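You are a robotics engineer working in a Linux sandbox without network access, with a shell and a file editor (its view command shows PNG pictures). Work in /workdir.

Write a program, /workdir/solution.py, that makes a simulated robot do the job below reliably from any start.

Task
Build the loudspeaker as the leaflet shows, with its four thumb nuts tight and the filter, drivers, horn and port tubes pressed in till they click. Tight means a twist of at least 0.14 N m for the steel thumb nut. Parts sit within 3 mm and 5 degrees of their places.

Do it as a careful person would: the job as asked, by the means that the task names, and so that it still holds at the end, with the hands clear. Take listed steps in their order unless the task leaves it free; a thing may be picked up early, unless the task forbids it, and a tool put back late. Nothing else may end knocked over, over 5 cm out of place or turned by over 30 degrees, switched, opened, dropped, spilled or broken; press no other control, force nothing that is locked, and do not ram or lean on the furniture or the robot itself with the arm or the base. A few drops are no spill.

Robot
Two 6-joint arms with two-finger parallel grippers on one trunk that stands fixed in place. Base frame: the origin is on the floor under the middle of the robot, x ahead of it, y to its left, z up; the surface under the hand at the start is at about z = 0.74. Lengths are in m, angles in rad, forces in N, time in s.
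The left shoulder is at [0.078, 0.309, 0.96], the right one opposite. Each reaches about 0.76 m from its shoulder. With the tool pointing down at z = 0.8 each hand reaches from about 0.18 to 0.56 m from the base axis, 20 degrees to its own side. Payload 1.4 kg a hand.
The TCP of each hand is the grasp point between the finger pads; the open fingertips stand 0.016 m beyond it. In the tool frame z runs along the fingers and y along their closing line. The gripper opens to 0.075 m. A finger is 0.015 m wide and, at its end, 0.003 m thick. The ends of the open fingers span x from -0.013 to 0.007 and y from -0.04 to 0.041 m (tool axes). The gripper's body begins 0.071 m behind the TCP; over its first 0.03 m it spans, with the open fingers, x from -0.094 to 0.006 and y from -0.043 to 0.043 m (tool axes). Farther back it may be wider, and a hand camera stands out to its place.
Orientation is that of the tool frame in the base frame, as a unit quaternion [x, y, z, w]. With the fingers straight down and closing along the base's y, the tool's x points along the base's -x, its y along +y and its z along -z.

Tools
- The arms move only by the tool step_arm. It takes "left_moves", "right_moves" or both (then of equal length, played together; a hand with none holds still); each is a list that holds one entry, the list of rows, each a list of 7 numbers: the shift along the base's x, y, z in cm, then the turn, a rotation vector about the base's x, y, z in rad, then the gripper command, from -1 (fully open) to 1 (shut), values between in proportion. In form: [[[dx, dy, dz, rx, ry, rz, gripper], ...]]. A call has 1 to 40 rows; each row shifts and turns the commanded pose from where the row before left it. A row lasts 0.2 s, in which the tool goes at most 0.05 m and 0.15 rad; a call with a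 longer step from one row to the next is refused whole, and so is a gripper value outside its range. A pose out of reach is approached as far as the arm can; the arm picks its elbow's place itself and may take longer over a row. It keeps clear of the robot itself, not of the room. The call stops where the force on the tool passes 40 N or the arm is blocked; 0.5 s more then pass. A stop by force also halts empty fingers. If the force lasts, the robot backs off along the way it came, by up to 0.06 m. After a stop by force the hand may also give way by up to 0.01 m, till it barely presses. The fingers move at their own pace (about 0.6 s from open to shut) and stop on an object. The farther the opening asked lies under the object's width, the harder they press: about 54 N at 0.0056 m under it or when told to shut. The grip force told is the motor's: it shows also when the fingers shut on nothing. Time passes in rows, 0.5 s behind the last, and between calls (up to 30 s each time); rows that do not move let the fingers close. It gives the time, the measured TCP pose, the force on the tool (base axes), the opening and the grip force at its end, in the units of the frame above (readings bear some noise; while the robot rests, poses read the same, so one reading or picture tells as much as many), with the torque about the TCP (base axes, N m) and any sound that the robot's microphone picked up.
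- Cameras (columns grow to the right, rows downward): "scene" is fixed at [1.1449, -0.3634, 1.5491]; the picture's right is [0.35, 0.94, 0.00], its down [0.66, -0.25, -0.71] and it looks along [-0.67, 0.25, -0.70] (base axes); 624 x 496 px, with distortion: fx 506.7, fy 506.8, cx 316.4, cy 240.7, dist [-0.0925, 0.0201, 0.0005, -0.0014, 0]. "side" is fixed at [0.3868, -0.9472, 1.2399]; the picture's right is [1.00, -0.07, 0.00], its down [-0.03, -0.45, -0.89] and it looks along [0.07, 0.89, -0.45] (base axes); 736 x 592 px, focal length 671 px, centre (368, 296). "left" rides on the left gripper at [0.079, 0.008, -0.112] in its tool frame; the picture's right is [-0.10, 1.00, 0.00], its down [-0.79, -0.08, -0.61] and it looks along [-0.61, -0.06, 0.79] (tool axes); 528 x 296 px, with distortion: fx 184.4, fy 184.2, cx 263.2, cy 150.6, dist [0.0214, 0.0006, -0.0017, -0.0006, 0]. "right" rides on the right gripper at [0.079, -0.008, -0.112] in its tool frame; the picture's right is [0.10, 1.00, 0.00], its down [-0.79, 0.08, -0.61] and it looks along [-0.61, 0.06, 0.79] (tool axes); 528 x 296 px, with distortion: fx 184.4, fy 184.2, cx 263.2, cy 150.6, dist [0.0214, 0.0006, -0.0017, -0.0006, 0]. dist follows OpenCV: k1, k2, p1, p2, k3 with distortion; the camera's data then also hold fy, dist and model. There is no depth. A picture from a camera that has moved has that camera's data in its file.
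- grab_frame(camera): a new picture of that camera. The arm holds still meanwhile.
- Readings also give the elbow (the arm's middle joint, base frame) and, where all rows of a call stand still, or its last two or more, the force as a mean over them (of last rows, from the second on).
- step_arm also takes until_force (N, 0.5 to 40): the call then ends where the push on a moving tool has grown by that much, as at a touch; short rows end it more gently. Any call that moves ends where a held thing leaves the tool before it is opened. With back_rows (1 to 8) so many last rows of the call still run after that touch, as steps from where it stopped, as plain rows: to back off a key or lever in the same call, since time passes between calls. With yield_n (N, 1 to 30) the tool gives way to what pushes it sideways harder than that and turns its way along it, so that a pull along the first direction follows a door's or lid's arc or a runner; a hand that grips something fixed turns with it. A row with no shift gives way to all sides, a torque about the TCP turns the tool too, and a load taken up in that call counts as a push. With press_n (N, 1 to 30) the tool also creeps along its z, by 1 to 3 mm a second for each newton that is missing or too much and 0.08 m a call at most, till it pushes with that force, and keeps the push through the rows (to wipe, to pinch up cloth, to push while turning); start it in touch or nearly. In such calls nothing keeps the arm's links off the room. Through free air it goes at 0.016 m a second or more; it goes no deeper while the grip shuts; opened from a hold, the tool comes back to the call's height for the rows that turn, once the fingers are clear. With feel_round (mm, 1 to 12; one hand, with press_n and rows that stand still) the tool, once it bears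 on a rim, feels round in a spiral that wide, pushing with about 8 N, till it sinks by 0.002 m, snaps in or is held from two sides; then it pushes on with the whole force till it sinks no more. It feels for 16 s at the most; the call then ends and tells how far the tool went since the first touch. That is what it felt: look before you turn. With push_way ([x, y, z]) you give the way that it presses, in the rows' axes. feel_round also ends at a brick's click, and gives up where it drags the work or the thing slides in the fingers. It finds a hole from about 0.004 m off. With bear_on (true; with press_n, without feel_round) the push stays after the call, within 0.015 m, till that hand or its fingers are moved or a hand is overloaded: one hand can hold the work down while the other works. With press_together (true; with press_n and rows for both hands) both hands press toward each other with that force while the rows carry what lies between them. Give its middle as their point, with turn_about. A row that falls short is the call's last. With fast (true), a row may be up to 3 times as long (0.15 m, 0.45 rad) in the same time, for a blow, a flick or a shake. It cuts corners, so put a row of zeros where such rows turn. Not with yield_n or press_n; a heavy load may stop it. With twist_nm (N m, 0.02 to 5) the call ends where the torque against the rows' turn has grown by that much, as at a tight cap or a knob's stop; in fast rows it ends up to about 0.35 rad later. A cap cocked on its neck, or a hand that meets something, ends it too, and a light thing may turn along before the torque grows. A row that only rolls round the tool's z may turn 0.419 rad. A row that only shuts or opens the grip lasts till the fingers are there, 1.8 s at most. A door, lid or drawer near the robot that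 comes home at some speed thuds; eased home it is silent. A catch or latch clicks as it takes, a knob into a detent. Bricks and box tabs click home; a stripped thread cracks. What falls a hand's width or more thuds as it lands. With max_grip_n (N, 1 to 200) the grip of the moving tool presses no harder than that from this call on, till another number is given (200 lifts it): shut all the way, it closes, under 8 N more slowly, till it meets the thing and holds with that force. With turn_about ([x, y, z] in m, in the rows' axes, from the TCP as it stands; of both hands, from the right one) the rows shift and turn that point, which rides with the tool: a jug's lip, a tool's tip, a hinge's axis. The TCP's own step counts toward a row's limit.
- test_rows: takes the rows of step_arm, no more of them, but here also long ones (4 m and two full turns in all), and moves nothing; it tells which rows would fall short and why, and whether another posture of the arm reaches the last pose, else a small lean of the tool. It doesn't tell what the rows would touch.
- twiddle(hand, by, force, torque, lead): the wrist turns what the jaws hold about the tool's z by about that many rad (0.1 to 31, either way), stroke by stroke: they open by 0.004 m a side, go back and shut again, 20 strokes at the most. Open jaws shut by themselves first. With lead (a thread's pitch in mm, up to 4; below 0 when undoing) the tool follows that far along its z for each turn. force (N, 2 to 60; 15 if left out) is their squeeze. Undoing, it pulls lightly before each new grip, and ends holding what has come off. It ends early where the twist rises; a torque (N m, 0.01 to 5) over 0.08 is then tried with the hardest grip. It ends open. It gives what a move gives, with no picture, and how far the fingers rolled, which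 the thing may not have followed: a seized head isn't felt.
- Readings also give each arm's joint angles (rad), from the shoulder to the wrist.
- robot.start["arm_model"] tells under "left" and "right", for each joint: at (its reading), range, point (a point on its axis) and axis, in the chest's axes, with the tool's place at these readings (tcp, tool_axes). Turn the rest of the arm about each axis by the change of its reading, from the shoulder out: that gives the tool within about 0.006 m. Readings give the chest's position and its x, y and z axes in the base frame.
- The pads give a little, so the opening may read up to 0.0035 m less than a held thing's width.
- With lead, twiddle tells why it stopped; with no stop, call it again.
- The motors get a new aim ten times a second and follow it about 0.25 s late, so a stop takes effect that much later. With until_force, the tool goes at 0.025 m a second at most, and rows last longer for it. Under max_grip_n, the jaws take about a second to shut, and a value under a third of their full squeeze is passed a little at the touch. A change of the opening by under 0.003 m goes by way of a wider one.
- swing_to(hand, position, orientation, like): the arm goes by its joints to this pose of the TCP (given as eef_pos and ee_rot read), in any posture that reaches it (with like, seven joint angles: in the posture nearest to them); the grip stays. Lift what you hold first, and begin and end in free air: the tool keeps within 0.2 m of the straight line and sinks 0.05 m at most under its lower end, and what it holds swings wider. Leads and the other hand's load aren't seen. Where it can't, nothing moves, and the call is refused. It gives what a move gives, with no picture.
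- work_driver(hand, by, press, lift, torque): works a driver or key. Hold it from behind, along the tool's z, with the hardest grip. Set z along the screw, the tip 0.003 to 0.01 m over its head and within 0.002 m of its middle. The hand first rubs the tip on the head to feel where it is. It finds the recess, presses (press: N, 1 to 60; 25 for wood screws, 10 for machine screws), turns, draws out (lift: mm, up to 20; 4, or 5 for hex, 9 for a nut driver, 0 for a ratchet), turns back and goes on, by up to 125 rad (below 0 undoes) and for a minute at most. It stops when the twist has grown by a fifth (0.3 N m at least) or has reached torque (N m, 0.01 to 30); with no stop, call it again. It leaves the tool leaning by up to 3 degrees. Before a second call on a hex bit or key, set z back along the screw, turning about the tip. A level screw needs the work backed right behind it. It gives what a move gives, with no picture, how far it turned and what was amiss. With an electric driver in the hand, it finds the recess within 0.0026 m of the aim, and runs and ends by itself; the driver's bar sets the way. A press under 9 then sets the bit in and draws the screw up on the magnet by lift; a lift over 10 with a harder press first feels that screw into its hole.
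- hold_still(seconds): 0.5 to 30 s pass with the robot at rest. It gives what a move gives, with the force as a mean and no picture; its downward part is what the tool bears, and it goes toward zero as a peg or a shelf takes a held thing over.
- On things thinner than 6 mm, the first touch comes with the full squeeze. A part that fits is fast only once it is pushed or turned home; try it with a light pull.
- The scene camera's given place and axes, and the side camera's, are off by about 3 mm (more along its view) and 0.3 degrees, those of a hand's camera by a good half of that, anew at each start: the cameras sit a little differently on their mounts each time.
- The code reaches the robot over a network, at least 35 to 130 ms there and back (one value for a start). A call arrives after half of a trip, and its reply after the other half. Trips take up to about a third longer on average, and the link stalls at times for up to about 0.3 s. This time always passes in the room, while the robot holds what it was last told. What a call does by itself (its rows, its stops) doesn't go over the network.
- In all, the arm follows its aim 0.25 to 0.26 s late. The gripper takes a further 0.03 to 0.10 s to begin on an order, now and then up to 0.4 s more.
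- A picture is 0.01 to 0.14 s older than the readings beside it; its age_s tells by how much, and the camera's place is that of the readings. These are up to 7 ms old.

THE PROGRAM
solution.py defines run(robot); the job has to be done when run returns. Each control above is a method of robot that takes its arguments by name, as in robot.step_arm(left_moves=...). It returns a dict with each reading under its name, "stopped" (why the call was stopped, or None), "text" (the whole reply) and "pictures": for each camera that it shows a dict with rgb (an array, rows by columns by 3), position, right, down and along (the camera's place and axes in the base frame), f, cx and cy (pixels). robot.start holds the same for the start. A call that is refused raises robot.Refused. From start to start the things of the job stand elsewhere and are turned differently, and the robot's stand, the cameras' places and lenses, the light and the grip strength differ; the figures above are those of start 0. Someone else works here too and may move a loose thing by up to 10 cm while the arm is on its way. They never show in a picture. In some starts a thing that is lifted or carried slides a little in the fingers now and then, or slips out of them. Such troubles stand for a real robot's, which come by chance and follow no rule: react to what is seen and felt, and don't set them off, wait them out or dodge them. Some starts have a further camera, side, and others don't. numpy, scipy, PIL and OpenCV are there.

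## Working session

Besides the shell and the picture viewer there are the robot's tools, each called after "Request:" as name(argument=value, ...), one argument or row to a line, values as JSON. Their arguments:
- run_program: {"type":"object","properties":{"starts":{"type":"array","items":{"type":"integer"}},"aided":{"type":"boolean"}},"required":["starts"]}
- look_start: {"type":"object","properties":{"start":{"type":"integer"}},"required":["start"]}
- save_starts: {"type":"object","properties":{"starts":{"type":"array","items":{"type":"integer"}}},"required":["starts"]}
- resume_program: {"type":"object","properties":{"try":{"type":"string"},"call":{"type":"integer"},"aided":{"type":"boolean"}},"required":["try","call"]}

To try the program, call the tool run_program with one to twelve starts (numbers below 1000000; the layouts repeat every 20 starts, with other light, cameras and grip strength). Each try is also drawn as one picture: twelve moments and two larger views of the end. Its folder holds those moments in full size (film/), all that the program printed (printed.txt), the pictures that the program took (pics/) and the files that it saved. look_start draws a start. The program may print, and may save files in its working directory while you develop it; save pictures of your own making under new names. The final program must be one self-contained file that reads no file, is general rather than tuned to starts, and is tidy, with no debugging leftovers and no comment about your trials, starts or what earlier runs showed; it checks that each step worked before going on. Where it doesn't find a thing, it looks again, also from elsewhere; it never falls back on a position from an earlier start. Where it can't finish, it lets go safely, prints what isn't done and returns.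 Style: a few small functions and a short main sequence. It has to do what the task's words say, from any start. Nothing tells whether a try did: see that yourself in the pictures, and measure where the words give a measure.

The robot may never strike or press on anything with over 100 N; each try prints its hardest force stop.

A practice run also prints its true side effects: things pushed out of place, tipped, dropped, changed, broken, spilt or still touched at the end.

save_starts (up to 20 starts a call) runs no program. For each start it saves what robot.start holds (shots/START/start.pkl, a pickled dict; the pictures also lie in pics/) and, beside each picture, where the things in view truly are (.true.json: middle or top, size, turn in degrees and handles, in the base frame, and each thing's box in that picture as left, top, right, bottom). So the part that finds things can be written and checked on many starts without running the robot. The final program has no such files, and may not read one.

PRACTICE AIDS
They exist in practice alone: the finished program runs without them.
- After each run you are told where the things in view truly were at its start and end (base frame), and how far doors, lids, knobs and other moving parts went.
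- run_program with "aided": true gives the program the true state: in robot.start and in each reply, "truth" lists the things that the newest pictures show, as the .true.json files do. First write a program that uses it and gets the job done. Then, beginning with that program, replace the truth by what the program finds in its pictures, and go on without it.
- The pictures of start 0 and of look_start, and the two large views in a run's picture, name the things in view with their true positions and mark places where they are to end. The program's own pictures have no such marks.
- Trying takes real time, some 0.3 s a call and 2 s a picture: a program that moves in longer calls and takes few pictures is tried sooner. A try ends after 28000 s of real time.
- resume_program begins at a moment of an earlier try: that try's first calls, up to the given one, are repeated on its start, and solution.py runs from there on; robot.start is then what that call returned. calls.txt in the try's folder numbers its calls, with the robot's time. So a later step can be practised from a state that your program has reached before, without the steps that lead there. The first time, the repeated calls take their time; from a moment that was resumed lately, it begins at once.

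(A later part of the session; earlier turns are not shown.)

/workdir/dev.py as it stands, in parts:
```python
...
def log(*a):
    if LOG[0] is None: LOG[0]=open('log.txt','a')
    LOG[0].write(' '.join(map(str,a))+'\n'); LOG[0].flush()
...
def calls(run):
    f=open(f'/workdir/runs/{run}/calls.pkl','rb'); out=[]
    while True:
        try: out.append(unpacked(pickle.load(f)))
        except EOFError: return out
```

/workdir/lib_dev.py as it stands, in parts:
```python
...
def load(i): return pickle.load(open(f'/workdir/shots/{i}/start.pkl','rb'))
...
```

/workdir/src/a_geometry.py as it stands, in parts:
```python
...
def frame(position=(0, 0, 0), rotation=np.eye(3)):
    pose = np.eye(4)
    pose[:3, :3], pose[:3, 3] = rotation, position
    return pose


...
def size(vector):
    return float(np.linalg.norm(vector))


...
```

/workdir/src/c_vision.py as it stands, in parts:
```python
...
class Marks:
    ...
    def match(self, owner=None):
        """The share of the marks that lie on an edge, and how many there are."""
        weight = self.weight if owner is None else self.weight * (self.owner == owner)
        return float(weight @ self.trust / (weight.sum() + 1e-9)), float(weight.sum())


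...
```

```bash
cd /workdir; cat src/g_find.py; cat tracing.py dev_solution.py build.py ed.py
```

```text
# ---------------------------------------------------------------- finding things

STOCK = {'left': {'driver': 4, 'horn': 1, 'port': 2}, 'right': {'pad': 2, 'filter': 1, 'brace': 2, 'nut': 4}}
# Where each hand looks from: x, how far to its side of the cabinet, z, and its outward yaw and lean in degrees.
LOOKOUTS = [(0.38, 0.15, 0.96, -20, 22), (0.42, 0.33, 0.95, -5, 28), (0.48, 0.4, 0.92, -15, 30),
            (0.53, 0.33, 0.95, 0, 24), (0.5, 0.25, 0.92, 20, 28), (0.4, 0.33, 0.89, 0, 8)]


def seek(views, model, ground, half, known, count=1):
    """Where on a rectangle of ground the views best show things like the model, clear of those already known."""
    def apart(pose, things):
        return all(t.shape.distance(t.pose, [apply(pose, (0, 0, 0.006))])[0] > 0.004 for t in things)

    folds = KINDS[model.name].folds if model.name in KINDS else 2
    places = (place for place in candidates(views, model.shape, folds, ground, half) if apart(place[1], known))
    scores, found = {Thing(model.name, pose, model.shape): score for score, pose in islice(places, count + 5)}, []
    for _ in range(count):
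        likely = [thing for thing in scores if apart(thing.pose, found)]
        for thing in likely:
            thing.likeness = likeness(views, thing, known + found)
            thing.worth = thing.likeness * scores[thing] ** 0.3
        found += sorted((thing for thing in likely if thing.likeness > 0.55), key=lambda thing: thing.worth)[-1:]
    return found


def find_cabinet(bench):
    """Finds the cabinet with the fixed camera. The arms fold in, one by one, if they hide it."""
    camera, found = bench.robot.start['pictures']['scene']['position'], []
    for arm in [None, *sorted(bench.arms, key=lambda arm: size(arm.pivots[0] - camera))]:
        if arm:
            bench.use(arm)
            arm.travel(flat(*arm.pivots[0, :2], 0, -arm.outward * np.pi / 3) @ grip_pose((0.24, 0, 0.98), 0, 0))
        view = View(bench.robot.grab_frame(camera='scene')['pictures']['scene'])
        found += seek([view], bench.cabinet, *WORKTOP, [])
        if any(thing.likeness > 0.72 for thing in found):
            break
    if not found:
        raise Trouble('the cabinet is not in sight')
    bench.cabinet.pose = max(found, key=lambda thing: thing.worth).pose
    bench.put(bench.cabinet, ROUGH)


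def lookouts(bench, aside=0.0):
    middle = bench.cabinet.pose[1, 3]
    return [(arm, grip_pose((x - abs(aside), middle + arm.outward * (y + aside), z), arm.outward * yaw * DEG, lean * DEG))
            for arm in bench.arms for x, y, z, yaw, lean in LOOKOUTS]


def look_from(bench, arm, pose):
    bench.use(arm)
    arm.travel(pose)
    view = arm.snap()
    arm.find_fingers(view)
    bench.look(arm, view)
    view.from_cabinet = inverse(bench.cabinet.pose) @ view.pose
    return view


def note(bench, views, name, count, ground, half, deviations):
    """Adds the things of one kind that are still missing, as far as the views show them."""
    missing = count - len(bench.named(name))
    for thing in seek(views, Thing(name, ground), ground, half, bench.things, missing) if missing else []:
        bench.put(thing, deviations)
    return len(bench.named(name)) == count


def centre_tray(bench, tray, parts):
    """A tray's ends are hard to see. If parts seem to stand beyond them, it is taken to lie under their middle."""
    along = [(inverse(tray.pose) @ part.pose)[0, 3] for part in parts]
    if any(abs(x) > TRAY_HALF[0] for x in along):
        tray.pose = tray.pose @ flat((min(along) + max(along)) / 2, 0, 0)
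        bench.put(tray, ROUGH)


def take_stock(bench, views):
    """Finds the baffle, the trays to both sides of the cabinet and the parts on them; tells whether that is all."""
    found = [note(bench, views, 'baffle', 1, raised(WORKTOP[0], BATTENS), WORKTOP[1], ROUGH)]
    for arm in bench.arms:
        beside = flat(WORKTOP[0][0, 3], bench.cabinet.pose[1, 3] + arm.outward * 0.35, TABLE)
        found.append(note(bench, views, f'{arm.side} tray', 1, beside, (0.15, 0.12), ROUGH))
        for tray in bench.named(f'{arm.side} tray'):
            strip = raised(tray.pose, TRAY), (0.25, TRAY_HALF[1])
            found += [note(bench, views, name, count, *strip, STANDING) for name, count in STOCK[arm.side].items()]
            centre_tray(bench, tray, [part for name in STOCK[arm.side] for part in bench.named(name)])
    return all(found)


def survey(bench):
    """Finds all that is needed, from other places if something is missing."""
    find_cabinet(bench)
    views = []
    for aside in (0, 0.03, -0.03):
        views += [view for view in (look_from(bench, *spot) for spot in lookouts(bench, aside)) if view.good]
        for view in views:
            view.pose = bench.cabinet.pose @ view.from_cabinet
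        if views and take_stock(bench, views):
            break
    if not bench.named('baffle'):
        raise Trouble('the baffle is not in sight')
    bench.stand = raised(bench.named('baffle')[0].pose, TRAY - BATTENS)


def best_guess(bench, views, thing, seat):
    """Where the views best show a lost thing: on whatever it can stand on, or on its way into its seat."""
    guesses = []
    if thing is bench.cabinet:
        guesses += seek(views, thing, *WORKTOP, [])
    elif thing.name == 'baffle':
        guesses += seek(views, thing, raised(WORKTOP[0], BATTENS), WORKTOP[1], bench.things)
    else:
        guesses += [guess for ground, half in bench.grounds() for guess in seek(views, thing, ground, half, bench.things)
                    if abs(bench.level_at(guess.pose) - guess.pose[2, 3]) < 0.003]
    for height in np.arange(0.001, KINDS[thing.name].entry * MM + 0.002, 0.003) if thing.name in KINDS else []:
        guesses.append(Thing(thing.name, raised(bench.cabinet.pose @ seat, height)))
        guesses[-1].likeness = likeness(views, guesses[-1], bench.things)
    return max(guesses, key=lambda guess: guess.likeness, default=None)


def find_again(bench, thing, seat):
    """Looks for a lost thing, first around the place where it was last, then from all the lookouts."""
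    last, arm = thing.pose, bench.nearest_arm(thing.pose)
    bench.forget(thing)
    around = [(arm, flat(*last[:2, 3], 0, arm.bearing(last[:3, 3]) + yaw) @ grip_pose((-0.04, 0, 0.91), 0, 0.4)) for yaw in (0.5, -0.5)]
    views, guesses = [], []
    for spot in around + sorted(lookouts(bench), key=lambda spot: size(spot[1][:3, 3] - last[:3, 3])):
        views.append(look_from(bench, *spot))
        guess = best_guess(bench, views[-4:], thing, seat) if len(views) > 1 else None
        guesses += [guess] if guess else []
        best = max(guesses, key=lambda guess: guess.likeness, default=None)
        if best and best.likeness > 0.7 - 0.01 * len(views):
            thing.pose = best.pose
            bench.put(thing, spread(3, 1, 0.3, 3))
            return
    raise Trouble(f'the {thing.name} is not in sight, or it has fallen over')
"""wraps the program's functions so that they log against the truth (if there is one)"""
import dev
from dev import *
import functools
B=[None]
def f1(v): return '['+' '.join('%.1f'%x for x in v)+']'
def true_of(part,pose=None):
    """nearest true thing of that kind: pose, tilt"""
    spy=B[0].robot; pose=part.pose if pose is None else pose
    c=[(flat(*t['centre'][:2],t['foot_top_z'][0],(t['yaw']+90)*DEG),t['tilt']) for t in spy.truth or [] if KIND.get(t['name'])==part.name]
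    return min(c,key=lambda p:size(p[0][:3,3]-pose[:3,3])) if c else (None,0)
def vs(part,seat,pose=None):
    """true offset of the part from its seat, in the cabinet"""
    p,tilt=true_of(part,pose); c=true_of(B[0].cabinet)[0]
    if p is None or c is None: return 'T?'
    e=inverse(seat)@inverse(c)@p; per=360/KINDS[part.name].folds
    return 'T'+f1([*e[:3,3]*1e3,(yaw_of(e)/DEG+per/2)%per-per/2,tilt])
def wrap(owner,name,after,before=None):
    fn=getattr(owner,name)
    @functools.wraps(fn)
    def w(*a,**k):
        s=None
        try: s=before(*a,**k) if before else None
        except Exception: log('TRACE',traceback.format_exc())
        r=fn(*a,**k)
        try:
            if after: after(r,s,*a,**k)
        except Exception: log('TRACE',traceback.format_exc())
        return r
    setattr(owner,name,w)
SEAT=[np.eye(4)]
def st(a): return 'w%.1f F%s Mz%.2f'%(a.width*1e3,f1(a.force),a.moment[2])
def n(): return '#%d'%B[0].robot.n
def clock(): return 't=%d'%B[0].robot.last['clock']
def here(a): return f1((inverse(SEAT[0])@inverse(B[0].cabinet.pose)@a.pose@a.hold)[:3,3]*1e3)
def a_look(v,s,b,a,view=None,focus=None):
    pickle.dump(dict(n=b.robot.n,side=a.side,cam=v.pose,tool=a.pose,mount=a.camera,width=a.width,held=a.held and a.held.name,hold=a.hold,things=[(t.name,t.pose) for t in b.things],seat=SEAT[0]),open('looks.pkl','ab'))
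    if v.match:
        log(' ',n(),'look',a.side[0],'%.2f/%d'%v.marks.match(),'' if v.good else 'BAD(u%.2f)'%a.usual_match,f1(mm(v.marks.moved[:6])),' '.join('%s %.2f/%d'%(t.name[:3],*m) for t,m in v.match.items() if m[1]>15 and m[0]<.45 or t is focus))
    show(b.robot,v)
wrap(Bench,'look',a_look)
wrap(Bench,'follow_stray',lambda r,s,b,a,v,t:r and log('  STRAY',t.name,f1(mm(twist_to(s,t.pose))[[0,1,5]])),lambda b,a,v,t:t.pose)
def a_held(m,s,b,a,v): log(' ',n(),'held %.2f/%d'%v.held_marks.match(),f1(mm(twist_to(s,a.hold))),'vs grasp',f1(mm(twist_to(a.grasped,a.hold))[[0,2,4]])); show(b.robot,v)
wrap(Bench,'look_at_held',a_held,lambda b,a,v:a.hold)
def b_take(b,p,plan): b.focus=p; log(n(),clock(),'TAKE',p.name,plan.arm.side,'worth %.2f lean %d drop %d'%(plan.worth,round(np.degrees(np.arccos(min(1,-plan.grip[2,2])))),round(plan.spin[2,3]*1e3)),f1(p.pose[:3,3]*1e3))
def a_take(r,s,b,p,plan): log(' ',n(),'taken',f1(mm(twist_to(inverse(plan.grip),plan.arm.hold))[[0,2,4]]),st(plan.arm),'tilt',true_of(p,plan.arm.pose@plan.arm.hold)[1])
wrap(dev,'grasp',a_take,b_take)
def a_line(r,s,b,a,seat,h,l=None): log(' ',n(),'lined',f1(offset(a,seat())*1e3),'cab',here(a),vs(a.held,SEAT[0],a.pose@a.hold))
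wrap(dev,'line_up',a_line)
def a_circle(r,s,a,seat,rad,h,f,c=8): log('   ',n(),'r%.1f f%.1f'%(rad*1e3,f[1]),here(a),vs(a.held,SEAT[0],a.pose@a.hold),st(a))
wrap(dev,'circle',a_circle)
def a_sq(r,s,b,a): log(' ',n(),'squared',f1(mm(twist_to(s,a.hold))),st(a),true_of(a.held,a.pose@a.hold)[1])
wrap(dev,'square_up',a_sq,lambda b,a:a.hold)
wrap(dev,'let_go',None,lambda b,a:log(' ',n(),'let go at',here(a),vs(a.held,SEAT[0],a.pose@a.hold),st(a)))
def a_in(r,p,b,plan,seat):
    e=inverse(seat)@inverse(b.cabinet.pose)@p.pose
    log(n(),clock(),'SET',p.name,'seen',f1([*e[:3,3]*1e3,(yaw_of(e)/DEG+45)%90-45]),vs(p,seat),'fast' if p.fast else '')
wrap(dev,'set_in',a_in,lambda b,plan,seat:plan.arm.held)
def a_push(r,s,a,poses,f,point,**k):
    if point is TIP:
        p=true_of(a.held,a.pose@a.hold)[0]; log('   ',n(),'stroke %.1f'%a.held.turns,f1(mm(twist_to(poses[-1],a.pose))),st(a),'true z %.0f yaw %.0f'%(p[2,3]*1e3,yaw_of(p)/DEG) if p is not None else '')
wrap(Arm,'push',a_push)
def b_free(b,seat): log(n(),clock(),'TROUBLE',traceback.format_exc().strip().split('\n')[-1],'<',' < '.join(f.name for f in traceback.extract_tb(sys.exc_info()[2])[::-1] if f.name!='w'))
wrap(dev,'free_hands',None,b_free)
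wrap(dev,'find_again',lambda r,s,b,t,seat:log(n(),clock(),'FOUND',t.name,f1(t.pose[:3,3]*1e3),'was',f1(s[:3,3]*1e3),'true',true_of(t)[0] is not None and f1([*true_of(t)[0][:3,3]*1e3,true_of(t)[1]])),lambda b,t,seat:t.pose)
wrap(dev,'best_guess',lambda r,s,*a:r and log('  guess %.2f'%r.likeness,f1(r.pose[:3,3]*1e3)))
def a_survey(r,s,b):
    log(n(),clock(),'SURVEY')
    for t in b.things:
        p=true_of(t)[0]; log('   ',t.name,'%.2f'%t.likeness,f1([*t.pose[:3,3]*1e3,yaw_of(t.pose)/DEG]),f1(mm(twist_to(p,t.pose))[:3]) if p is not None else '')
wrap(dev,'survey',a_survey)
def b_fit(b,name,seat):
    SEAT[0]=seat; checkpoint(b.robot,b,[s is seat for _,s in LEAFLET].index(True))
wrap(dev,'fit_part',None,b_fit)
_init=Bench.__init__
def init(b,robot): _init(b,robot); B[0]=b
Bench.__init__=init
dev.print=lambda *a:(log('PRINT',*a),print(*a))
def traced(robot):
    try: dev.run(Spy(robot))
    except Exception: log('CRASH',traceback.format_exc()); print('CRASH',traceback.format_exc()[-300:])
def resume(robot,run,first,last=None):
    spy,b=restore(robot,f'/workdir/runs/{run}/ck_{first}.pkl'); b.robot=spy; B[0]=b
    b.cabinet.shape.fitted=[(SHAPES[name],p) for (name,_),(_,p) in zip(LEAFLET,b.cabinet.shape.fitted)]
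    for t in b.things:
        if t is not b.cabinet: t.shape=SHAPES[t.name]
    try:
        for step in LEAFLET[first:last]: dev.fit_part(b,*step)
        dev.withdraw(b)
    except Exception: log('CRASH',traceback.format_exc()); print('CRASH',traceback.format_exc()[-300:])
import sys; sys.path.insert(0,'/workdir')
from tracing import traced as run
import glob
open('/workdir/solution.py','w').write('\n\n'.join(open(f).read().strip('\n')+'\n' for f in sorted(glob.glob('/workdir/src/*.py'))))
def sub(f,a,b):
    f='/workdir/'+(f if '.py' in f else __import__('glob').glob('src/'+f+'_*.py')[0])
    s=open(f).read(); assert s.count(a)==1,(f,a,s.count(a)); open(f,'w').write(s.replace(a,b))
```

```bash
cd /workdir; ls runs | tail -12; grep -n "stroke\|TAKE nut\|SET nut\|TROUBLE" runs/019_start75/log.txt | cut -c1-170 | head -120
```

```text
018_start58
018_start59
018_start60
018_start65
019_start64
019_start70
019_start71
019_start75
019_start77
019_start78
019_start79
019_start80
158:#190 t=332 TAKE nut right worth 0.99 lean 12 drop 0 [420.2 -332.5 748.3]
163:#197 t=344 TROUBLE dev.Trouble: the nut is not where it was < sight < grasp < move_part < fit_part
168:#202 t=351 TAKE nut right worth 0.99 lean 12 drop 0 [458.1 -377.3 747.6]
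180:    #216 stroke 0.0 [-0.9 1.1 -0.9 0.4 0.4 -0.2] w20.2 F[-3.8 -0.8 -0.5] Mz0.02 true z 832 yaw -72
181:    #220 stroke 0.5 [0.3 -0.6 0.4 0.0 0.4 -0.2] w20.2 F[-4.6 0.4 0.2] Mz0.06 true z 832 yaw 110
182:    #224 stroke 1.0 [-0.1 -1.7 -0.7 -0.1 0.3 -0.0] w20.2 F[-2.9 0.3 -0.4] Mz0.02 true z 831 yaw -70
183:    #228 stroke 1.5 [0.2 0.1 -0.3 0.6 0.3 0.2] w20.4 F[-2.3 -0.6 0.6] Mz-0.01 true z 831 yaw 110
185:    #232 stroke 2.0 [-0.3 -2.8 -0.1 -0.1 0.1 175.0] w20.3 F[-2.6 0.2 -0.5] Mz-0.07 true z 831 yaw 105
187:    #236 stroke 2.0 [-1.7 -2.9 -0.2 0.4 0.1 129.7] w20.6 F[2.5 0.8 1.0] Mz-0.05 true z 831 yaw 55
188:    #240 stroke 2.2 [-0.1 0.1 -0.7 0.1 0.1 0.1] w20.1 F[-1.2 -0.3 0.5] Mz0.04 true z 830 yaw -126
190:    #244 stroke 2.7 [-0.2 -2.0 -0.8 0.1 -0.4 179.9] w20.3 F[-1.9 -0.2 -1.5] Mz-0.03 true z 830 yaw -127
191:    #248 stroke 2.7 [-0.1 0.9 -1.2 0.4 0.3 0.2] w20.4 F[-8.9 -0.7 -1.9] Mz0.06 true z 830 yaw 53
192:    #252 stroke 3.2 [0.4 -1.9 -0.2 -0.1 0.1 0.4] w20.2 F[-0.5 0.9 1.0] Mz0.05 true z 829 yaw -128
193:    #256 stroke 3.7 [-0.3 -0.3 -1.3 0.1 -0.2 -0.0] w20.5 F[-4.1 -0.3 -0.1] Mz0.11 true z 829 yaw 52
195:    #260 stroke 4.2 [0.1 -1.1 1.2 -0.2 -0.5 175.0] w20.5 F[6.2 -0.3 -1.3] Mz-0.05 true z 829 yaw 47
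196:    #264 stroke 4.2 [-0.2 0.2 -2.1 0.4 0.1 0.5] w20.5 F[-2.4 0.6 0.5] Mz0.05 true z 828 yaw -132
197:    #268 stroke 4.7 [-0.0 -1.4 -0.7 0.1 0.5 -0.1] w20.5 F[-4.2 -0.2 -0.7] Mz0.03 true z 828 yaw 48
198:    #272 stroke 5.2 [-0.2 -1.1 -0.1 -0.1 -0.1 0.4] w20.3 F[-4.0 0.6 -0.7] Mz0.01 true z 827 yaw -131
200:    #276 stroke 5.7 [-0.4 -0.9 -0.8 -0.1 -0.1 31.7] w20.2 F[6.0 1.7 0.7] Mz-0.12 true z 827 yaw 81
202:    #280 stroke 6.1 [-0.4 -2.1 -0.9 0.1 -0.0 179.2] w20.3 F[-1.9 -0.1 -1.3] Mz-0.22 true z 827 yaw 79
205:#283 t=589 SET nut seen [-1.2 0.8 -0.4 -3.4] T[0.8 -0.3 0.0 -2.0 0.0] fast
207:#283 t=589 TAKE nut right worth 0.99 lean 12 drop 0 [420.3 -380.2 748.3]
215:#296 t=612 TAKE nut left worth 0.88 lean 34 drop 0 [385.4 0.2 748.0]
225:    #309 stroke 0.0 [-1.2 -0.1 -0.7 0.6 0.4 -0.5] w20.4 F[-7.0 1.0 0.5] Mz0.01 true z 833 yaw 29
226:    #313 stroke 0.3 [-0.1 -0.1 -1.9 0.2 -0.1 0.1] w20.7 F[-6.1 0.8 0.3] Mz0.03 true z 832 yaw -71
228:    #317 stroke 0.6 [-0.7 -1.6 0.2 -0.3 -0.2 8.8] w20.2 F[6.3 -0.7 2.9] Mz-0.07 true z 832 yaw -164
230:    #322 stroke 0.8 [-0.4 -0.4 0.3 0.1 0.1 1.2] w20.3 F[6.5 -0.8 1.5] Mz-0.08 true z 832 yaw 97
232:    #327 stroke 1.1 [-0.4 -0.1 -0.3 0.3 0.1 3.9] w20.9 F[3.8 -0.9 0.8] Mz-0.04 true z 832 yaw 1
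234:    #332 stroke 1.3 [-2.2 -2.1 -1.1 0.3 0.3 23.3] w21.0 F[1.0 -0.6 0.4] Mz-0.05 true z 831 yaw -76
235:    #336 stroke 1.6 [0.4 -0.3 -2.1 -0.2 -0.0 0.1] w20.5 F[-3.5 0.1 -0.2] Mz0.04 true z 831 yaw -175
236:    #340 stroke 1.8 [-0.3 0.2 -1.1 -0.1 -0.1 0.0] w20.7 F[-4.0 -0.6 -1.2] Mz0.05 true z 831 yaw 86
237:    #344 stroke 2.1 [0.6 -0.8 -2.2 -0.2 -0.1 0.1] w20.8 F[-9.5 1.4 -0.4] Mz0.07 true z 831 yaw -14
238:    #348 stroke 2.4 [-0.5 0.9 -0.6 0.2 0.1 0.3] w20.3 F[-5.1 0.9 -1.1] Mz0.05 true z 830 yaw -114
239:    #352 stroke 2.7 [0.2 -0.4 -1.0 -0.1 -0.0 -0.3] w20.8 F[-5.0 -0.9 -1.0] Mz0.05 true z 830 yaw 146
240:    #356 stroke 3.0 [-0.1 -0.8 0.6 -0.0 0.0 -0.0] w20.4 F[-6.0 0.8 0.2] Mz0.06 true z 830 yaw 45
241:    #360 stroke 3.2 [0.4 -0.1 0.2 0.3 0.1 0.2] w20.2 F[2.6 -1.3 -0.4] Mz0.00 true z 829 yaw -55
242:    #364 stroke 3.5 [0.2 -0.6 0.4 0.3 0.0 0.0] w20.8 F[-1.5 -0.6 1.7] Mz0.08 true z 829 yaw -155
243:    #368 stroke 3.8 [-0.4 -0.1 -3.0 0.6 0.2 -0.1] w20.6 F[-13.4 1.3 -1.3] Mz0.10 true z 829 yaw 104
244:    #372 stroke 4.1 [0.0 0.3 -0.7 0.2 -0.1 0.3] w20.4 F[-3.7 0.4 0.0] Mz0.06 true z 829 yaw 4
245:    #376 stroke 4.3 [0.1 -0.2 -0.2 0.6 0.0 0.2] w20.4 F[-4.4 0.9 0.1] Mz0.05 true z 828 yaw -96
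246:    #380 stroke 4.6 [0.1 0.4 0.1 0.4 -0.2 0.3] w20.7 F[-3.3 0.1 -1.3] Mz0.02 true z 828 yaw 164
247:    #384 stroke 4.9 [-0.4 0.5 0.0 0.4 0.1 0.5] w20.0 F[-4.9 1.2 1.0] Mz-0.01 true z 828 yaw 65
248:    #388 stroke 5.2 [0.0 -0.2 -1.1 0.4 0.0 0.5] w20.5 F[-4.9 0.1 -0.6] Mz0.05 true z 828 yaw -35
249:    #392 stroke 5.5 [0.0 -0.3 0.5 0.1 -0.0 -0.1] w20.7 F[-2.0 0.3 -0.1] Mz0.08 true z 827 yaw -135
250:    #396 stroke 5.7 [0.2 0.1 -1.4 0.2 -0.1 0.5] w20.2 F[-4.4 -0.8 -0.6] Mz0.07 true z 827 yaw 125
251:    #400 stroke 6.0 [-2.1 1.2 -0.4 -0.1 1.5 3.3] w20.5 F[-13.1 0.9 -2.9] Mz0.65 true z 827 yaw 77
253:    #404 stroke 6.3 [-3.2 -9.4 0.0 -1.3 -0.0 95.0] w20.4 F[-5.3 3.4 -1.7] Mz-0.13 true z 827 yaw 77
255:    #408 stroke 6.3 [-4.0 -11.2 -1.2 -0.2 0.2 99.7] w20.1 F[-7.8 4.8 -2.7] Mz-0.20 true z 827 yaw 77
258:#411 t=919 SET nut seen [-1.4 0.3 0.7 22.6] T[-0.8 0.3 0.0 -4.0 0.0] fast
260:#411 t=919 TAKE nut right worth 0.99 lean 12 drop 0 [420.4 -428.1 748.1]
268:#424 t=944 TAKE nut left worth 0.99 lean 12 drop 0 [384.3 1.2 748.0]
280:    #439 stroke 0.0 [-1.4 -0.4 -1.3 0.4 0.6 0.3] w20.5 F[-5.1 1.9 0.2] Mz0.04 true z 832 yaw -4
282:    #443 stroke 0.5 [-0.6 -2.3 0.7 0.1 -0.1 46.8] w20.7 F[3.2 -0.9 0.5] Mz-0.13 true z 832 yaw -139
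284:    #448 stroke 0.9 [-1.2 -2.6 -0.1 0.4 -0.1 179.9] w20.8 F[-0.9 -0.1 -0.7] Mz-0.01 true z 832 yaw -138
286:    #452 stroke 0.9 [-2.6 -4.6 -0.7 0.6 0.4 172.2] w20.6 F[-2.8 1.5 -0.4] Mz-0.06 true z 832 yaw -146
288:    #456 stroke 0.9 [-1.3 -0.6 -1.5 0.5 -0.1 40.1] w20.7 F[1.2 0.0 -0.2] Mz-0.07 true z 832 yaw 73
290:    #461 stroke 1.3 [-1.4 -2.5 -0.3 0.4 -0.2 172.6] w20.7 F[-2.7 1.1 -1.4] Mz-0.05 true z 832 yaw 66
292:    #465 stroke 1.3 [-1.8 -4.2 0.6 0.3 0.7 178.8] w20.6 F[3.8 -0.4 -0.4] Mz-0.06 true z 832 yaw 64
293:    #469 stroke 1.3 [-0.4 -0.5 -1.3 0.2 0.1 -0.1] w20.8 F[-3.9 1.6 -0.6] Mz0.05 true z 831 yaw -116
294:    #473 stroke 1.8 [-0.3 -1.6 -0.9 0.3 0.3 0.0] w21.1 F[-3.0 1.0 -0.2] Mz0.07 true z 831 yaw 63
296:    #477 stroke 2.3 [-2.0 -3.0 0.2 0.2 -0.0 161.2] w20.6 F[-4.4 2.8 -1.4] Mz-0.06 true z 831 yaw 44
297:    #482 stroke 2.3 [-0.3 -0.9 -0.8 0.4 0.1 -0.2] w20.5 F[-3.0 1.2 0.7] Mz0.01 true z 830 yaw -136
298:    #486 stroke 2.8 [-0.7 -1.1 -0.3 0.7 0.1 0.1] w20.6 F[-11.5 6.0 0.3] Mz0.04 true z 830 yaw 46
299:    #490 stroke 3.3 [-0.6 -1.5 0.0 0.2 0.2 -0.2] w20.5 F[-3.3 1.2 -0.7] Mz0.03 true z 829 yaw -134
300:    #494 stroke 3.8 [-0.1 -0.1 -0.7 0.5 0.1 -0.0] w20.6 F[-3.8 0.6 0.1] Mz0.00 true z 829 yaw 47
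301:    #498 stroke 4.3 [-0.6 -1.1 0.3 -0.1 0.1 0.0] w20.0 F[-6.6 3.1 -0.7] Mz0.00 true z 828 yaw -132
303:    #502 stroke 4.8 [-1.4 -2.3 -0.3 -0.2 0.0 160.0] w20.1 F[-3.2 1.4 -0.8] Mz-0.06 true z 828 yaw -152
305:    #507 stroke 4.9 [-1.3 -2.6 -0.2 0.2 0.1 173.1] w20.4 F[-3.8 1.6 0.1] Mz-0.08 true z 828 yaw -159
308:#510 t=1169 SET nut seen [-0.0 1.5 0.1 -38.1] T[-1.5 -1.1 1.0 0.0 0.0] fast
310:#510 t=1169 TAKE nut right worth 0.87 lean 37 drop 0 [420.4 -476.0 748.2]
322:    #526 stroke 0.0 [-0.1 1.1 -0.2 0.1 0.2 0.5] w20.5 F[-5.8 -2.0 0.9] Mz0.09 true z 833 yaw -23
323:    #531 stroke 0.3 [-0.4 0.6 0.8 0.1 -0.0 0.5] w20.5 F[-3.9 -1.1 1.2] Mz0.06 true z 832 yaw -122
324:    #535 stroke 0.6 [-0.6 0.8 -0.9 0.4 0.5 -0.1] w20.7 F[-6.0 -2.2 -0.9] Mz0.05 true z 832 yaw 139
326:    #539 stroke 0.8 [-1.3 -2.5 0.0 0.3 0.4 17.7] w20.4 F[3.4 1.1 1.8] Mz-0.06 true z 832 yaw 56
328:    #544 stroke 1.1 [-1.1 -2.7 -0.7 0.0 0.1 16.9] w21.1 F[3.2 1.0 2.1] Mz-0.10 true z 832 yaw -28
329:    #549 stroke 1.3 [-0.4 0.5 -2.3 0.2 0.1 0.3] w20.7 F[-3.6 -2.3 -0.1] Mz0.01 true z 831 yaw -127
330:    #553 stroke 1.6 [-0.1 0.4 -0.1 0.4 0.3 -0.1] w20.9 F[-5.0 -2.4 -0.3] Mz0.07 true z 831 yaw 132
331:    #557 stroke 1.9 [0.1 -0.1 -3.4 0.3 0.3 0.8] w20.3 F[-3.7 -3.0 0.5] Mz0.13 true z 831 yaw 33
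332:    #561 stroke 2.1 [0.5 -0.4 -0.1 0.2 0.3 -0.1] w20.6 F[-4.7 -1.0 -0.6] Mz0.04 true z 831 yaw -66
333:    #565 stroke 2.4 [0.1 -0.3 -0.1 0.1 0.1 -0.1] w20.7 F[-5.7 -1.9 -0.6] Mz0.03 true z 830 yaw -166
334:    #569 stroke 2.7 [0.2 -0.3 -1.9 -0.0 0.0 0.1] w20.5 F[-11.2 -3.8 -1.1] Mz0.07 true z 830 yaw 92
335:    #573 stroke 3.0 [0.7 -0.8 0.3 0.3 -0.1 0.1] w20.6 F[-4.2 -1.1 -0.1] Mz0.02 true z 830 yaw -7
336:    #577 stroke 3.3 [-0.9 0.4 -0.9 0.3 0.0 0.3] w20.8 F[-3.3 -1.5 0.0] Mz0.08 true z 829 yaw -107
337:    #581 stroke 3.5 [0.2 -1.4 -0.6 -0.1 -0.1 -0.1] w20.2 F[-10.6 -2.7 0.6] Mz0.12 true z 829 yaw 152
338:    #585 stroke 3.8 [0.4 0.1 -0.6 0.1 -0.1 0.5] w20.3 F[-4.4 -2.1 0.3] Mz0.03 true z 829 yaw 53
339:    #589 stroke 4.1 [-0.3 0.3 -0.4 0.4 0.2 0.5] w20.4 F[-4.9 -2.0 0.1] Mz0.03 true z 829 yaw -47
340:    #593 stroke 4.4 [-0.4 0.8 -0.9 0.6 0.8 0.0] w19.9 F[-6.2 -2.1 -0.1] Mz0.06 true z 828 yaw -148
341:    #597 stroke 4.6 [0.5 -0.4 0.6 0.5 0.3 0.2] w20.3 F[4.1 0.3 0.5] Mz0.05 true z 828 yaw 112
342:    #601 stroke 4.9 [0.9 -1.2 -0.3 0.4 0.1 -0.2] w21.0 F[0.6 0.0 1.1] Mz0.04 true z 828 yaw 12
343:    #605 stroke 5.2 [-0.1 0.0 -0.3 0.3 0.2 0.2] w20.2 F[-5.1 -1.3 0.4] Mz0.06 true z 827 yaw -88
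345:    #609 stroke 5.5 [0.3 -12.5 -0.0 0.5 -0.2 94.6] w20.5 F[-6.2 1.1 -2.0] Mz-0.08 true z 827 yaw -94
346:    #614 stroke 5.5 [-0.1 -0.1 -0.6 0.4 -0.1 0.0] w20.6 F[-4.1 -1.4 0.5] Mz0.02 true z 827 yaw 166
347:    #618 stroke 5.8 [-0.2 0.5 -0.8 0.2 0.3 0.5] w20.3 F[-3.8 -1.8 0.1] Mz0.03 true z 827 yaw 66
348:    #622 stroke 6.1 [-4.3 2.4 -1.0 -0.0 1.5 1.8] w20.0 F[-7.6 -2.5 0.2] Mz0.24 true z 827 yaw 26
350:    #626 stroke 6.3 [1.1 -13.5 -0.3 0.3 0.1 98.9] w20.3 F[-10.9 2.8 -0.7] Mz-0.41 true z 827 yaw 26
352:    #630 stroke 6.3 [1.8 -12.4 0.8 -0.1 -0.1 100.7] w20.6 F[-6.1 0.3 -0.3] Mz-0.07 true z 827 yaw 26
355:#633 t=1490 SET nut seen [-0.3 -0.1 0.4 -41.9] T[-0.7 0.1 0.0 4.0 0.0] fast
```

```bash
cd /workdir; cat dev.py; cat mock.py | head -80
```

```text
"""development harness: loads src/*.py into one namespace, logs calls, checkpoints"""
import glob,os,pickle,sys,time,json,traceback
os.environ.setdefault('OMP_NUM_THREADS','1'); os.environ.setdefault('OPENBLAS_NUM_THREADS','1')
for _f in sorted(glob.glob('/workdir/src/*.py')): exec(compile(open(_f).read(),_f,'exec'))
cv2.setNumThreads(1)
np.set_printoptions(precision=1,suppress=True,linewidth=200)
from PIL import Image
SHAPES['cabinet']=cabinet_shape()
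KIND={'plywood speaker cabinet':'cabinet','plywood brace':'brace','felt pad':'pad','speaker baffle':'baffle','filter module':'filter','steel thumb nut':'nut','cone driver':'driver','treble horn':'horn'}
LOG=[None]
def log(*a):
    if LOG[0] is None: LOG[0]=open('log.txt','a')
    LOG[0].write(' '.join(map(str,a))+'\n'); LOG[0].flush()
def packed(r):
    r=dict(r); r['pictures']={c:dict(p,rgb=cv2.imencode('.jpg',p['rgb'],[cv2.IMWRITE_JPEG_QUALITY,98,cv2.IMWRITE_JPEG_SAMPLING_FACTOR,cv2.IMWRITE_JPEG_SAMPLING_FACTOR_444])[1]) for c,p in (r.get('pictures') or {}).items()}; return r
def unpacked(c):
    for p in (c[2].get('pictures') or {}).values():
        if p['rgb'].ndim<3: p['rgb']=cv2.imdecode(p['rgb'],1)
    return c
class Spy:
    def __init__(s,robot,n=0):
        s.r=robot; s.start=robot.start; s.Refused=robot.Refused; s.n=n; s.truth=robot.start.get('truth'); s.f=open('calls.pkl','wb'); s.last=robot.start
        pickle.dump(('start',{},robot.start),s.f)
    def __getstate__(s): return {}
    def __getattr__(s,name):
        if name.startswith('_'): raise AttributeError(name)
        def call(**k):
            try: r=getattr(s.r,name)(**k)
            except s.Refused as e: log('REFUSED',name,e); raise
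            s.n+=1; pickle.dump((name,k,packed(r)),s.f); s.f.flush()
            if r.get('truth'): s.truth=r['truth']
            if 'clock' in r:
                s.last=r
                extra=[l for l in r['text'].split('\n') if l.split(':')[0] not in r or not any(l.startswith(p) for p in ('left','right','clock','chest'))]
                extra=[l for l in extra if l.strip() and not l.startswith('truth')]
                opt={a:b for a,b in k.items() if 'moves' not in a}
                if extra or r['stopped'] or 'out of reach' in r['text']: log(f'  #{s.n} t={r["clock"]} {name} {opt} stopped={r["stopped"]} |',' | '.join(extra)[:600])
            return r
        return call
def truth_things(T):
    out=[Thing(KIND[t['name']],flat(*t['centre'][:2],t['foot_top_z'][0],(t['yaw']+90)*DEG)) for t in T if t['name'] in KIND]
    g=lambda n:[t for t in out if t.name==n]
    h=g('horn')[0].pose; f=g('filter')[0].pose
    out+=[Thing('left tray',h@flat(-.1,0,-.008)),Thing('right tray',f@flat(.02,.059,-.008))]+[Thing('port',h@flat(0,y,0)) for y in (.07,-.07)]
    return out
def from_truth(b,T):
    for t in truth_things(T): b.put(t,spread(2 if 'tray' in t.name else .6,.2,.05,.5))
def overlay(view,k=3):
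    im=cv2.resize(view.image.clip(0,255).astype(np.uint8),None,fx=k,fy=k,interpolation=cv2.INTER_CUBIC)
    for name,good in (('marks',(0,255,0)),('held_marks',(0,255,255))):
        m=getattr(view,name,None)
        if m is None: continue
        for p,t in zip(m.pixels,m.trust): cv2.circle(im,tuple(int(v) for v in ((p+.5)*k-.5)*16),14,good if t>.5 else (255,0,0),-1,cv2.LINE_AA,4)
    return im[::-1,::-1]
def show(spy,view,name=''):
    os.makedirs('ov',exist_ok=True); Image.fromarray(overlay(view,2)).save(f'ov/{spy.n:04d}{name}.jpg',quality=90)
def checkpoint(spy,state,name):
    pickle.dump((spy.n,state),open(f'ck_{name}.pkl','wb')); log(f'== checkpoint {name} at call {spy.n} t={spy.last.get("clock")}')
def restore(robot,path):
    n,b=pickle.load(open(path,'rb')); spy=Spy(robot,n); b.left.robot=b.right.robot=spy; return spy,b
def mm(t): t=np.asarray(t); return np.r_[t[:3]*1000,t[3:]/DEG]
def calls(run):
    f=open(f'/workdir/runs/{run}/calls.pkl','rb'); out=[]
    while True:
        try: out.append(unpacked(pickle.load(f)))
        except EOFError: return out
"""kinematic stand-in: follows rows exactly, blank pictures; reports least clearance along paths"""
import sys,os
from tracing import *
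from lib_dev import load,truth
class Mock:
    Refused=ValueError
    def __init__(s,k):
        s.start=load(k); s.start['truth']=truth(k); s.state={a:b for a,b in s.start.items() if a not in('pictures','truth','arm_model')}; s.state['text']=''
        s.arms={h:Arm(s,h,Belief()) for h in('left','right')}; s.worst={}; s.strokes=0
        for a in s.arms.values(): a.errors[:]=0; a.cmd=a.chain(a.joints)[0]
    def grab_frame(s,camera):
        p=dict(s.start['pictures'][camera]); p['rgb']=p['rgb']*0+100; return {'pictures':{camera:p},'text':''}
    def step_arm(s,left_moves=None,right_moves=None,**k):
        heard=None
        for h,m in(('left',left_moves),('right',right_moves)):
            if not m: continue
            a=s.arms[h]; me=getattr(B[0],h); assert len(m[0])<=40
            if 'twist_nm' in k and me.held.turns>4: 
                q=a.joints; P=a.chain(q)[0]; s.state.update({h+'_joint angles':np.insert(q,2,0),h+'_eef_pos':P[:3,3],h+'_ee_rot':Rotation.from_matrix(P[:3,:3]).as_quat()})
                return dict(s.state,stopped='twist')
            for r in m[0]:
                a.cmd=nudged(a.cmd,np.r_[np.array(r[:3])/100,r[3:6]]); a.joints,ok=a.approach(a.cmd,a.joints,.3); s.low=min(getattr(s,'low',9),a.joints[2]); s.state['clock']+=.2
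                w=(1-r[6])/2*OPEN; w=max(w,KINDS[B[0].focus.name].width*MM) if w==0 else w
                if size(r[:3])>.4 or size(r[3:6])>.06:
                    g=B[0].room(me.pose_at(a.joints),w,getattr(B[0],'focus',None))
                    if g<-.001: s.worst[B[0].robot.n+1]=min(g,s.worst.get(B[0].robot.n+1,0))
            q=a.joints-me.slack-me.strain; P=a.chain(q)[0]; s.state['clock']+=.6
            s.state.update({h+'_joint angles':np.insert(q,2,0),h+'_eef_pos':P[:3,3],h+'_ee_rot':Rotation.from_matrix(P[:3,:3]).as_quat(),h+'_gripper_width':w})
            if me.held and me.held.name not in('nut','pad') and size((inverse(B[0].cabinet.pose@SEAT[0])@me.pose_at(q)@me.hold)[:3,3])<.002: heard='snap' if me.held.name not in('brace','baffle') else None
        return dict(s.state,stopped=None,heard=heard)
os.makedirs('/tmp/mock',exist_ok=True); os.chdir('/tmp/mock')
if os.path.exists('log.txt'): os.remove('log.txt')
Bench.look=lambda b,a,v=None,focus=None:None; Bench.sight=lambda *a:None; Bench.look_at_held=lambda *a:0; Arm.find_fingers=lambda *a:0
for k in map(int,sys.argv[1:]):
    m=Mock(k); spy=Spy(m); b=Bench(spy); from_truth(b,truth(k)); c=b.named('cabinet')[0]; b.cabinet.pose=c.pose; b.forget(c); b.put(b.cabinet,ROUGH); b.stand=raised(b.named('baffle')[0].pose,-.016)
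    for arm in b.arms[::-1]:
        b.use(arm); arm.travel(flat(*arm.pivots[0, :2], 0, -arm.outward * np.pi / 3) @ grip_pose((0.24, 0, 0.98), 0, 0))
    for arm,pose in lookouts(b): b.use(arm); arm.travel(pose)
    if m.worst: print(k,'survey',m.worst)
    for name,seat in LEAFLET:
        m.worst={}
        try: dev.fit_part(b,name,seat)
        except Trouble as e: print(k,name,e); traceback.print_exc(limit=-4); break
        if m.worst: print(k,name,{a:round(v*1e3) for a,v in m.worst.items()})
    dev.withdraw(b)
    print(k,'calls',spy.n,'clock %.0f'%m.state['clock'],'least elbow %.2f'%m.low)
```

```bash
cd /workdir; cat > nutdata.py <<'EOF'
import sys,re,pickle
from dev import *
def light(run):
    f=open(f'/workdir/runs/{run}/calls.pkl','rb'); out=[]
    while True:
        try:
            c=pickle.load(f); c[2].pop('pictures',None); out.append(c)
        except EOFError: return out
rows=[]
for s in sys.argv[2:]:
    run=f'{sys.argv[1]}_start{s}'; C=light(run); prev=None
    for l in open(f'runs/{run}/log.txt'):
        if 'TAKE nut' in l: side=l.split()[4]; lean=int(l.split()[8]); prev=None
        m=re.match(r'\s+#(\d+) stroke ([\d.]+) \[(.*?)\] w([\d.]+) F\[(.*?)\] Mz([-\d.]+) true z (\d+) yaw ([-\d]+)',l)
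        if not m: continue
        n=int(m[1]); r=C[n][2]; miss=np.array(m[3].split(),float)
        P=frame(r[side+'_eef_pos'],Rotation.from_quat(r[side+'_ee_rot']).as_matrix())
        F,M=np.array(r[side+'_contact_force']),np.array(r[side+'_moment'])
        nut=P[:3,:3]@(TIP+(-.003,0,0)); Mn=M+np.cross(-nut,F)
        yaw=int(m[8]); d=None if prev is None else (prev-yaw)%360; prev=yaw
        tot=sum(np.array(x)[5] for x in C[n][1][side+'_moves'][0])/DEG
        rows.append((s,n,lean,float(m[2]),r['stopped'],miss[5],size(miss[:2]),M[2],Mn[2],d,-tot,int(m[7]),float(m[4])))
pickle.dump(rows,open('/tmp/nutrows.pkl','wb'))
free=[r for r in rows if not r[4] and r[9] is not None and abs(r[9]-r[10])<8]
print(len(rows),len(free))
for k,name in ((5,'lag'),(6,'lat'),(7,'Mz'),(8,'Mn')):
    v=np.array([r[k] for r in free]); print(name,'%.3f %.3f'%(v.mean(),v.std()),np.round(np.percentile(v,[0,1,50,99,100]),2).tolist())
print('not free, unstopped')
for r in rows:
    if not r[4] and r[9] is not None and abs(r[9]-r[10])>=8 and r[3]>0: print(r[:4],'lag %.1f lat %.1f Mz %.2f Mn %.2f nut turned %d of %d z %d w %.1f'%r[5:])
print('other stops')
for r in rows:
    if r[4] and 'torque' not in r[4]: print(r[:4],r[4][:30],'lag %.1f lat %.1f Mz %.2f Mn %.2f nut turned %s of %d z %d w %.1f'%r[5:])
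EOF
python3 nutdata.py 019 79 70 80 71 78 75 64 77 | cut -c1-170 | head -120
```

```text
899 648
lag 0.209 0.328 [-0.7, -0.4, 0.2, 0.85, 3.7]
lat 0.783 0.755 [0.0, 0.1, 0.64, 2.44, 13.82]
Mz 0.050 0.047 [-0.04, -0.02, 0.05, 0.14, 0.6]
Mn 0.072 0.054 [-0.07, -0.02, 0.07, 0.21, 0.6]
not free, unstopped
('79', 448, 37, 6.0) lag 1.9 lat 0.5 Mz 0.38 Mn 0.43 nut turned 61 of 79 z 827 w 20.5
('79', 586, 12, 5.7) lag 2.7 lat 0.5 Mz 0.35 Mn 0.37 nut turned 147 of 159 z 827 w 20.0
('79', 649, 27, 1.3) lag 0.8 lat 7.8 Mz -0.02 Mn 0.01 nut turned 75 of 119 z 824 w 20.1
('79', 653, 27, 1.7) lag 0.4 lat 1.9 Mz 0.01 Mn 0.02 nut turned 89 of 120 z 827 w 18.1
('70', 266, 12, 5.7) lag 2.7 lat 0.4 Mz 0.44 Mn 0.43 nut turned 151 of 180 z 827 w 20.5
('70', 270, 12, 6.2) lag 2.0 lat 1.9 Mz 0.32 Mn 0.32 nut turned 4 of 180 z 827 w 20.1
('70', 401, 37, 5.9) lag 2.2 lat 1.4 Mz 0.46 Mn 0.56 nut turned 88 of 100 z 827 w 20.6
('71', 480, 37, 6.1) lag 2.6 lat 4.5 Mz 0.44 Mn 0.47 nut turned 27 of 60 z 827 w 20.5
('71', 484, 37, 6.2) lag 2.0 lat 0.3 Mz 0.32 Mn 0.35 nut turned 1 of 60 z 827 w 20.2
('71', 488, 37, 6.4) lag 1.8 lat 7.0 Mz 0.24 Mn 0.27 nut turned 1 of 60 z 827 w 20.0
('78', 461, 37, 6.2) lag 2.6 lat 6.9 Mz 0.42 Mn 0.47 nut turned 5 of 60 z 827 w 19.9
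('78', 465, 37, 6.3) lag 2.1 lat 1.3 Mz 0.45 Mn 0.42 nut turned 1 of 60 z 827 w 20.1
('75', 400, 34, 6.0) lag 3.3 lat 2.4 Mz 0.65 Mn 0.74 nut turned 48 of 99 z 827 w 20.5
('75', 622, 37, 6.1) lag 1.8 lat 4.9 Mz 0.24 Mn 0.30 nut turned 40 of 99 z 827 w 20.0
('64', 391, 34, 6.1) lag 3.5 lat 4.7 Mz 0.54 Mn 0.60 nut turned 24 of 99 z 827 w 20.3
('64', 400, 34, 6.4) lag 3.2 lat 3.2 Mz 0.57 Mn 0.61 nut turned 2 of 99 z 827 w 20.7
('64', 592, 37, 6.0) lag 1.4 lat 5.3 Mz 0.23 Mn 0.30 nut turned 43 of 100 z 827 w 19.7
('64', 600, 37, 6.6) lag 2.0 lat 5.7 Mz 0.25 Mn 0.28 nut turned 1 of 100 z 827 w 19.1
('77', 576, 12, 5.9) lag 4.2 lat 1.3 Mz 0.83 Mn 0.85 nut turned 90 of 180 z 827 w 20.6
other stops
('79', 452, 37, 6.2) stopped in row 14 (left hand): lag 7.5 lat 10.8 Mz -0.04 Mn -0.10 nut turned 2 of 79 z 827 w 0.0
('79', 457, 37, 6.4) stopped in row 13 (left hand): lag 11.0 lat 13.6 Mz -0.09 Mn -0.13 nut turned 1 of 79 z 827 w 0.0
('79', 595, 12, 6.2) stopped in row 18 (left hand): lag 45.3 lat 16.7 Mz -0.05 Mn -0.05 nut turned 12 of 160 z 827 w 0.1
('70', 274, 12, 6.7) stopped in row 22 (right hand) lag 40.6 lat 15.9 Mz -0.06 Mn -0.06 nut turned 1 of 180 z 827 w 0.0
('71', 492, 37, 6.6) stopped in row 11 (left hand): lag 8.5 lat 3.6 Mz -0.09 Mn -0.12 nut turned 0 of 60 z 827 w 0.3
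('71', 497, 37, 6.7) stopped in row 11 (left hand): lag 5.6 lat 4.0 Mz -0.08 Mn -0.12 nut turned 1 of 60 z 827 w 0.3
('64', 406, 34, 6.6) stopped in row 14 (left hand): lag 32.7 lat 15.9 Mz -0.07 Mn -0.09 nut turned 2 of 100 z 827 w 0.0
('64', 596, 37, 6.3) stopped in row 18 (right hand) lag 2.1 lat 14.5 Mz -0.01 Mn -0.04 nut turned 1 of 100 z 827 w 0.1
('64', 604, 37, 6.9) stopped in row 18 (right hand) lag 1.9 lat 15.8 Mz -0.04 Mn -0.04 nut turned 0 of 100 z 827 w 0.0
('64', 608, 37, 7.1) stopped in row 18 (right hand) lag 1.7 lat 15.4 Mz -0.02 Mn -0.02 nut turned 1 of 99 z 827 w 0.0
```

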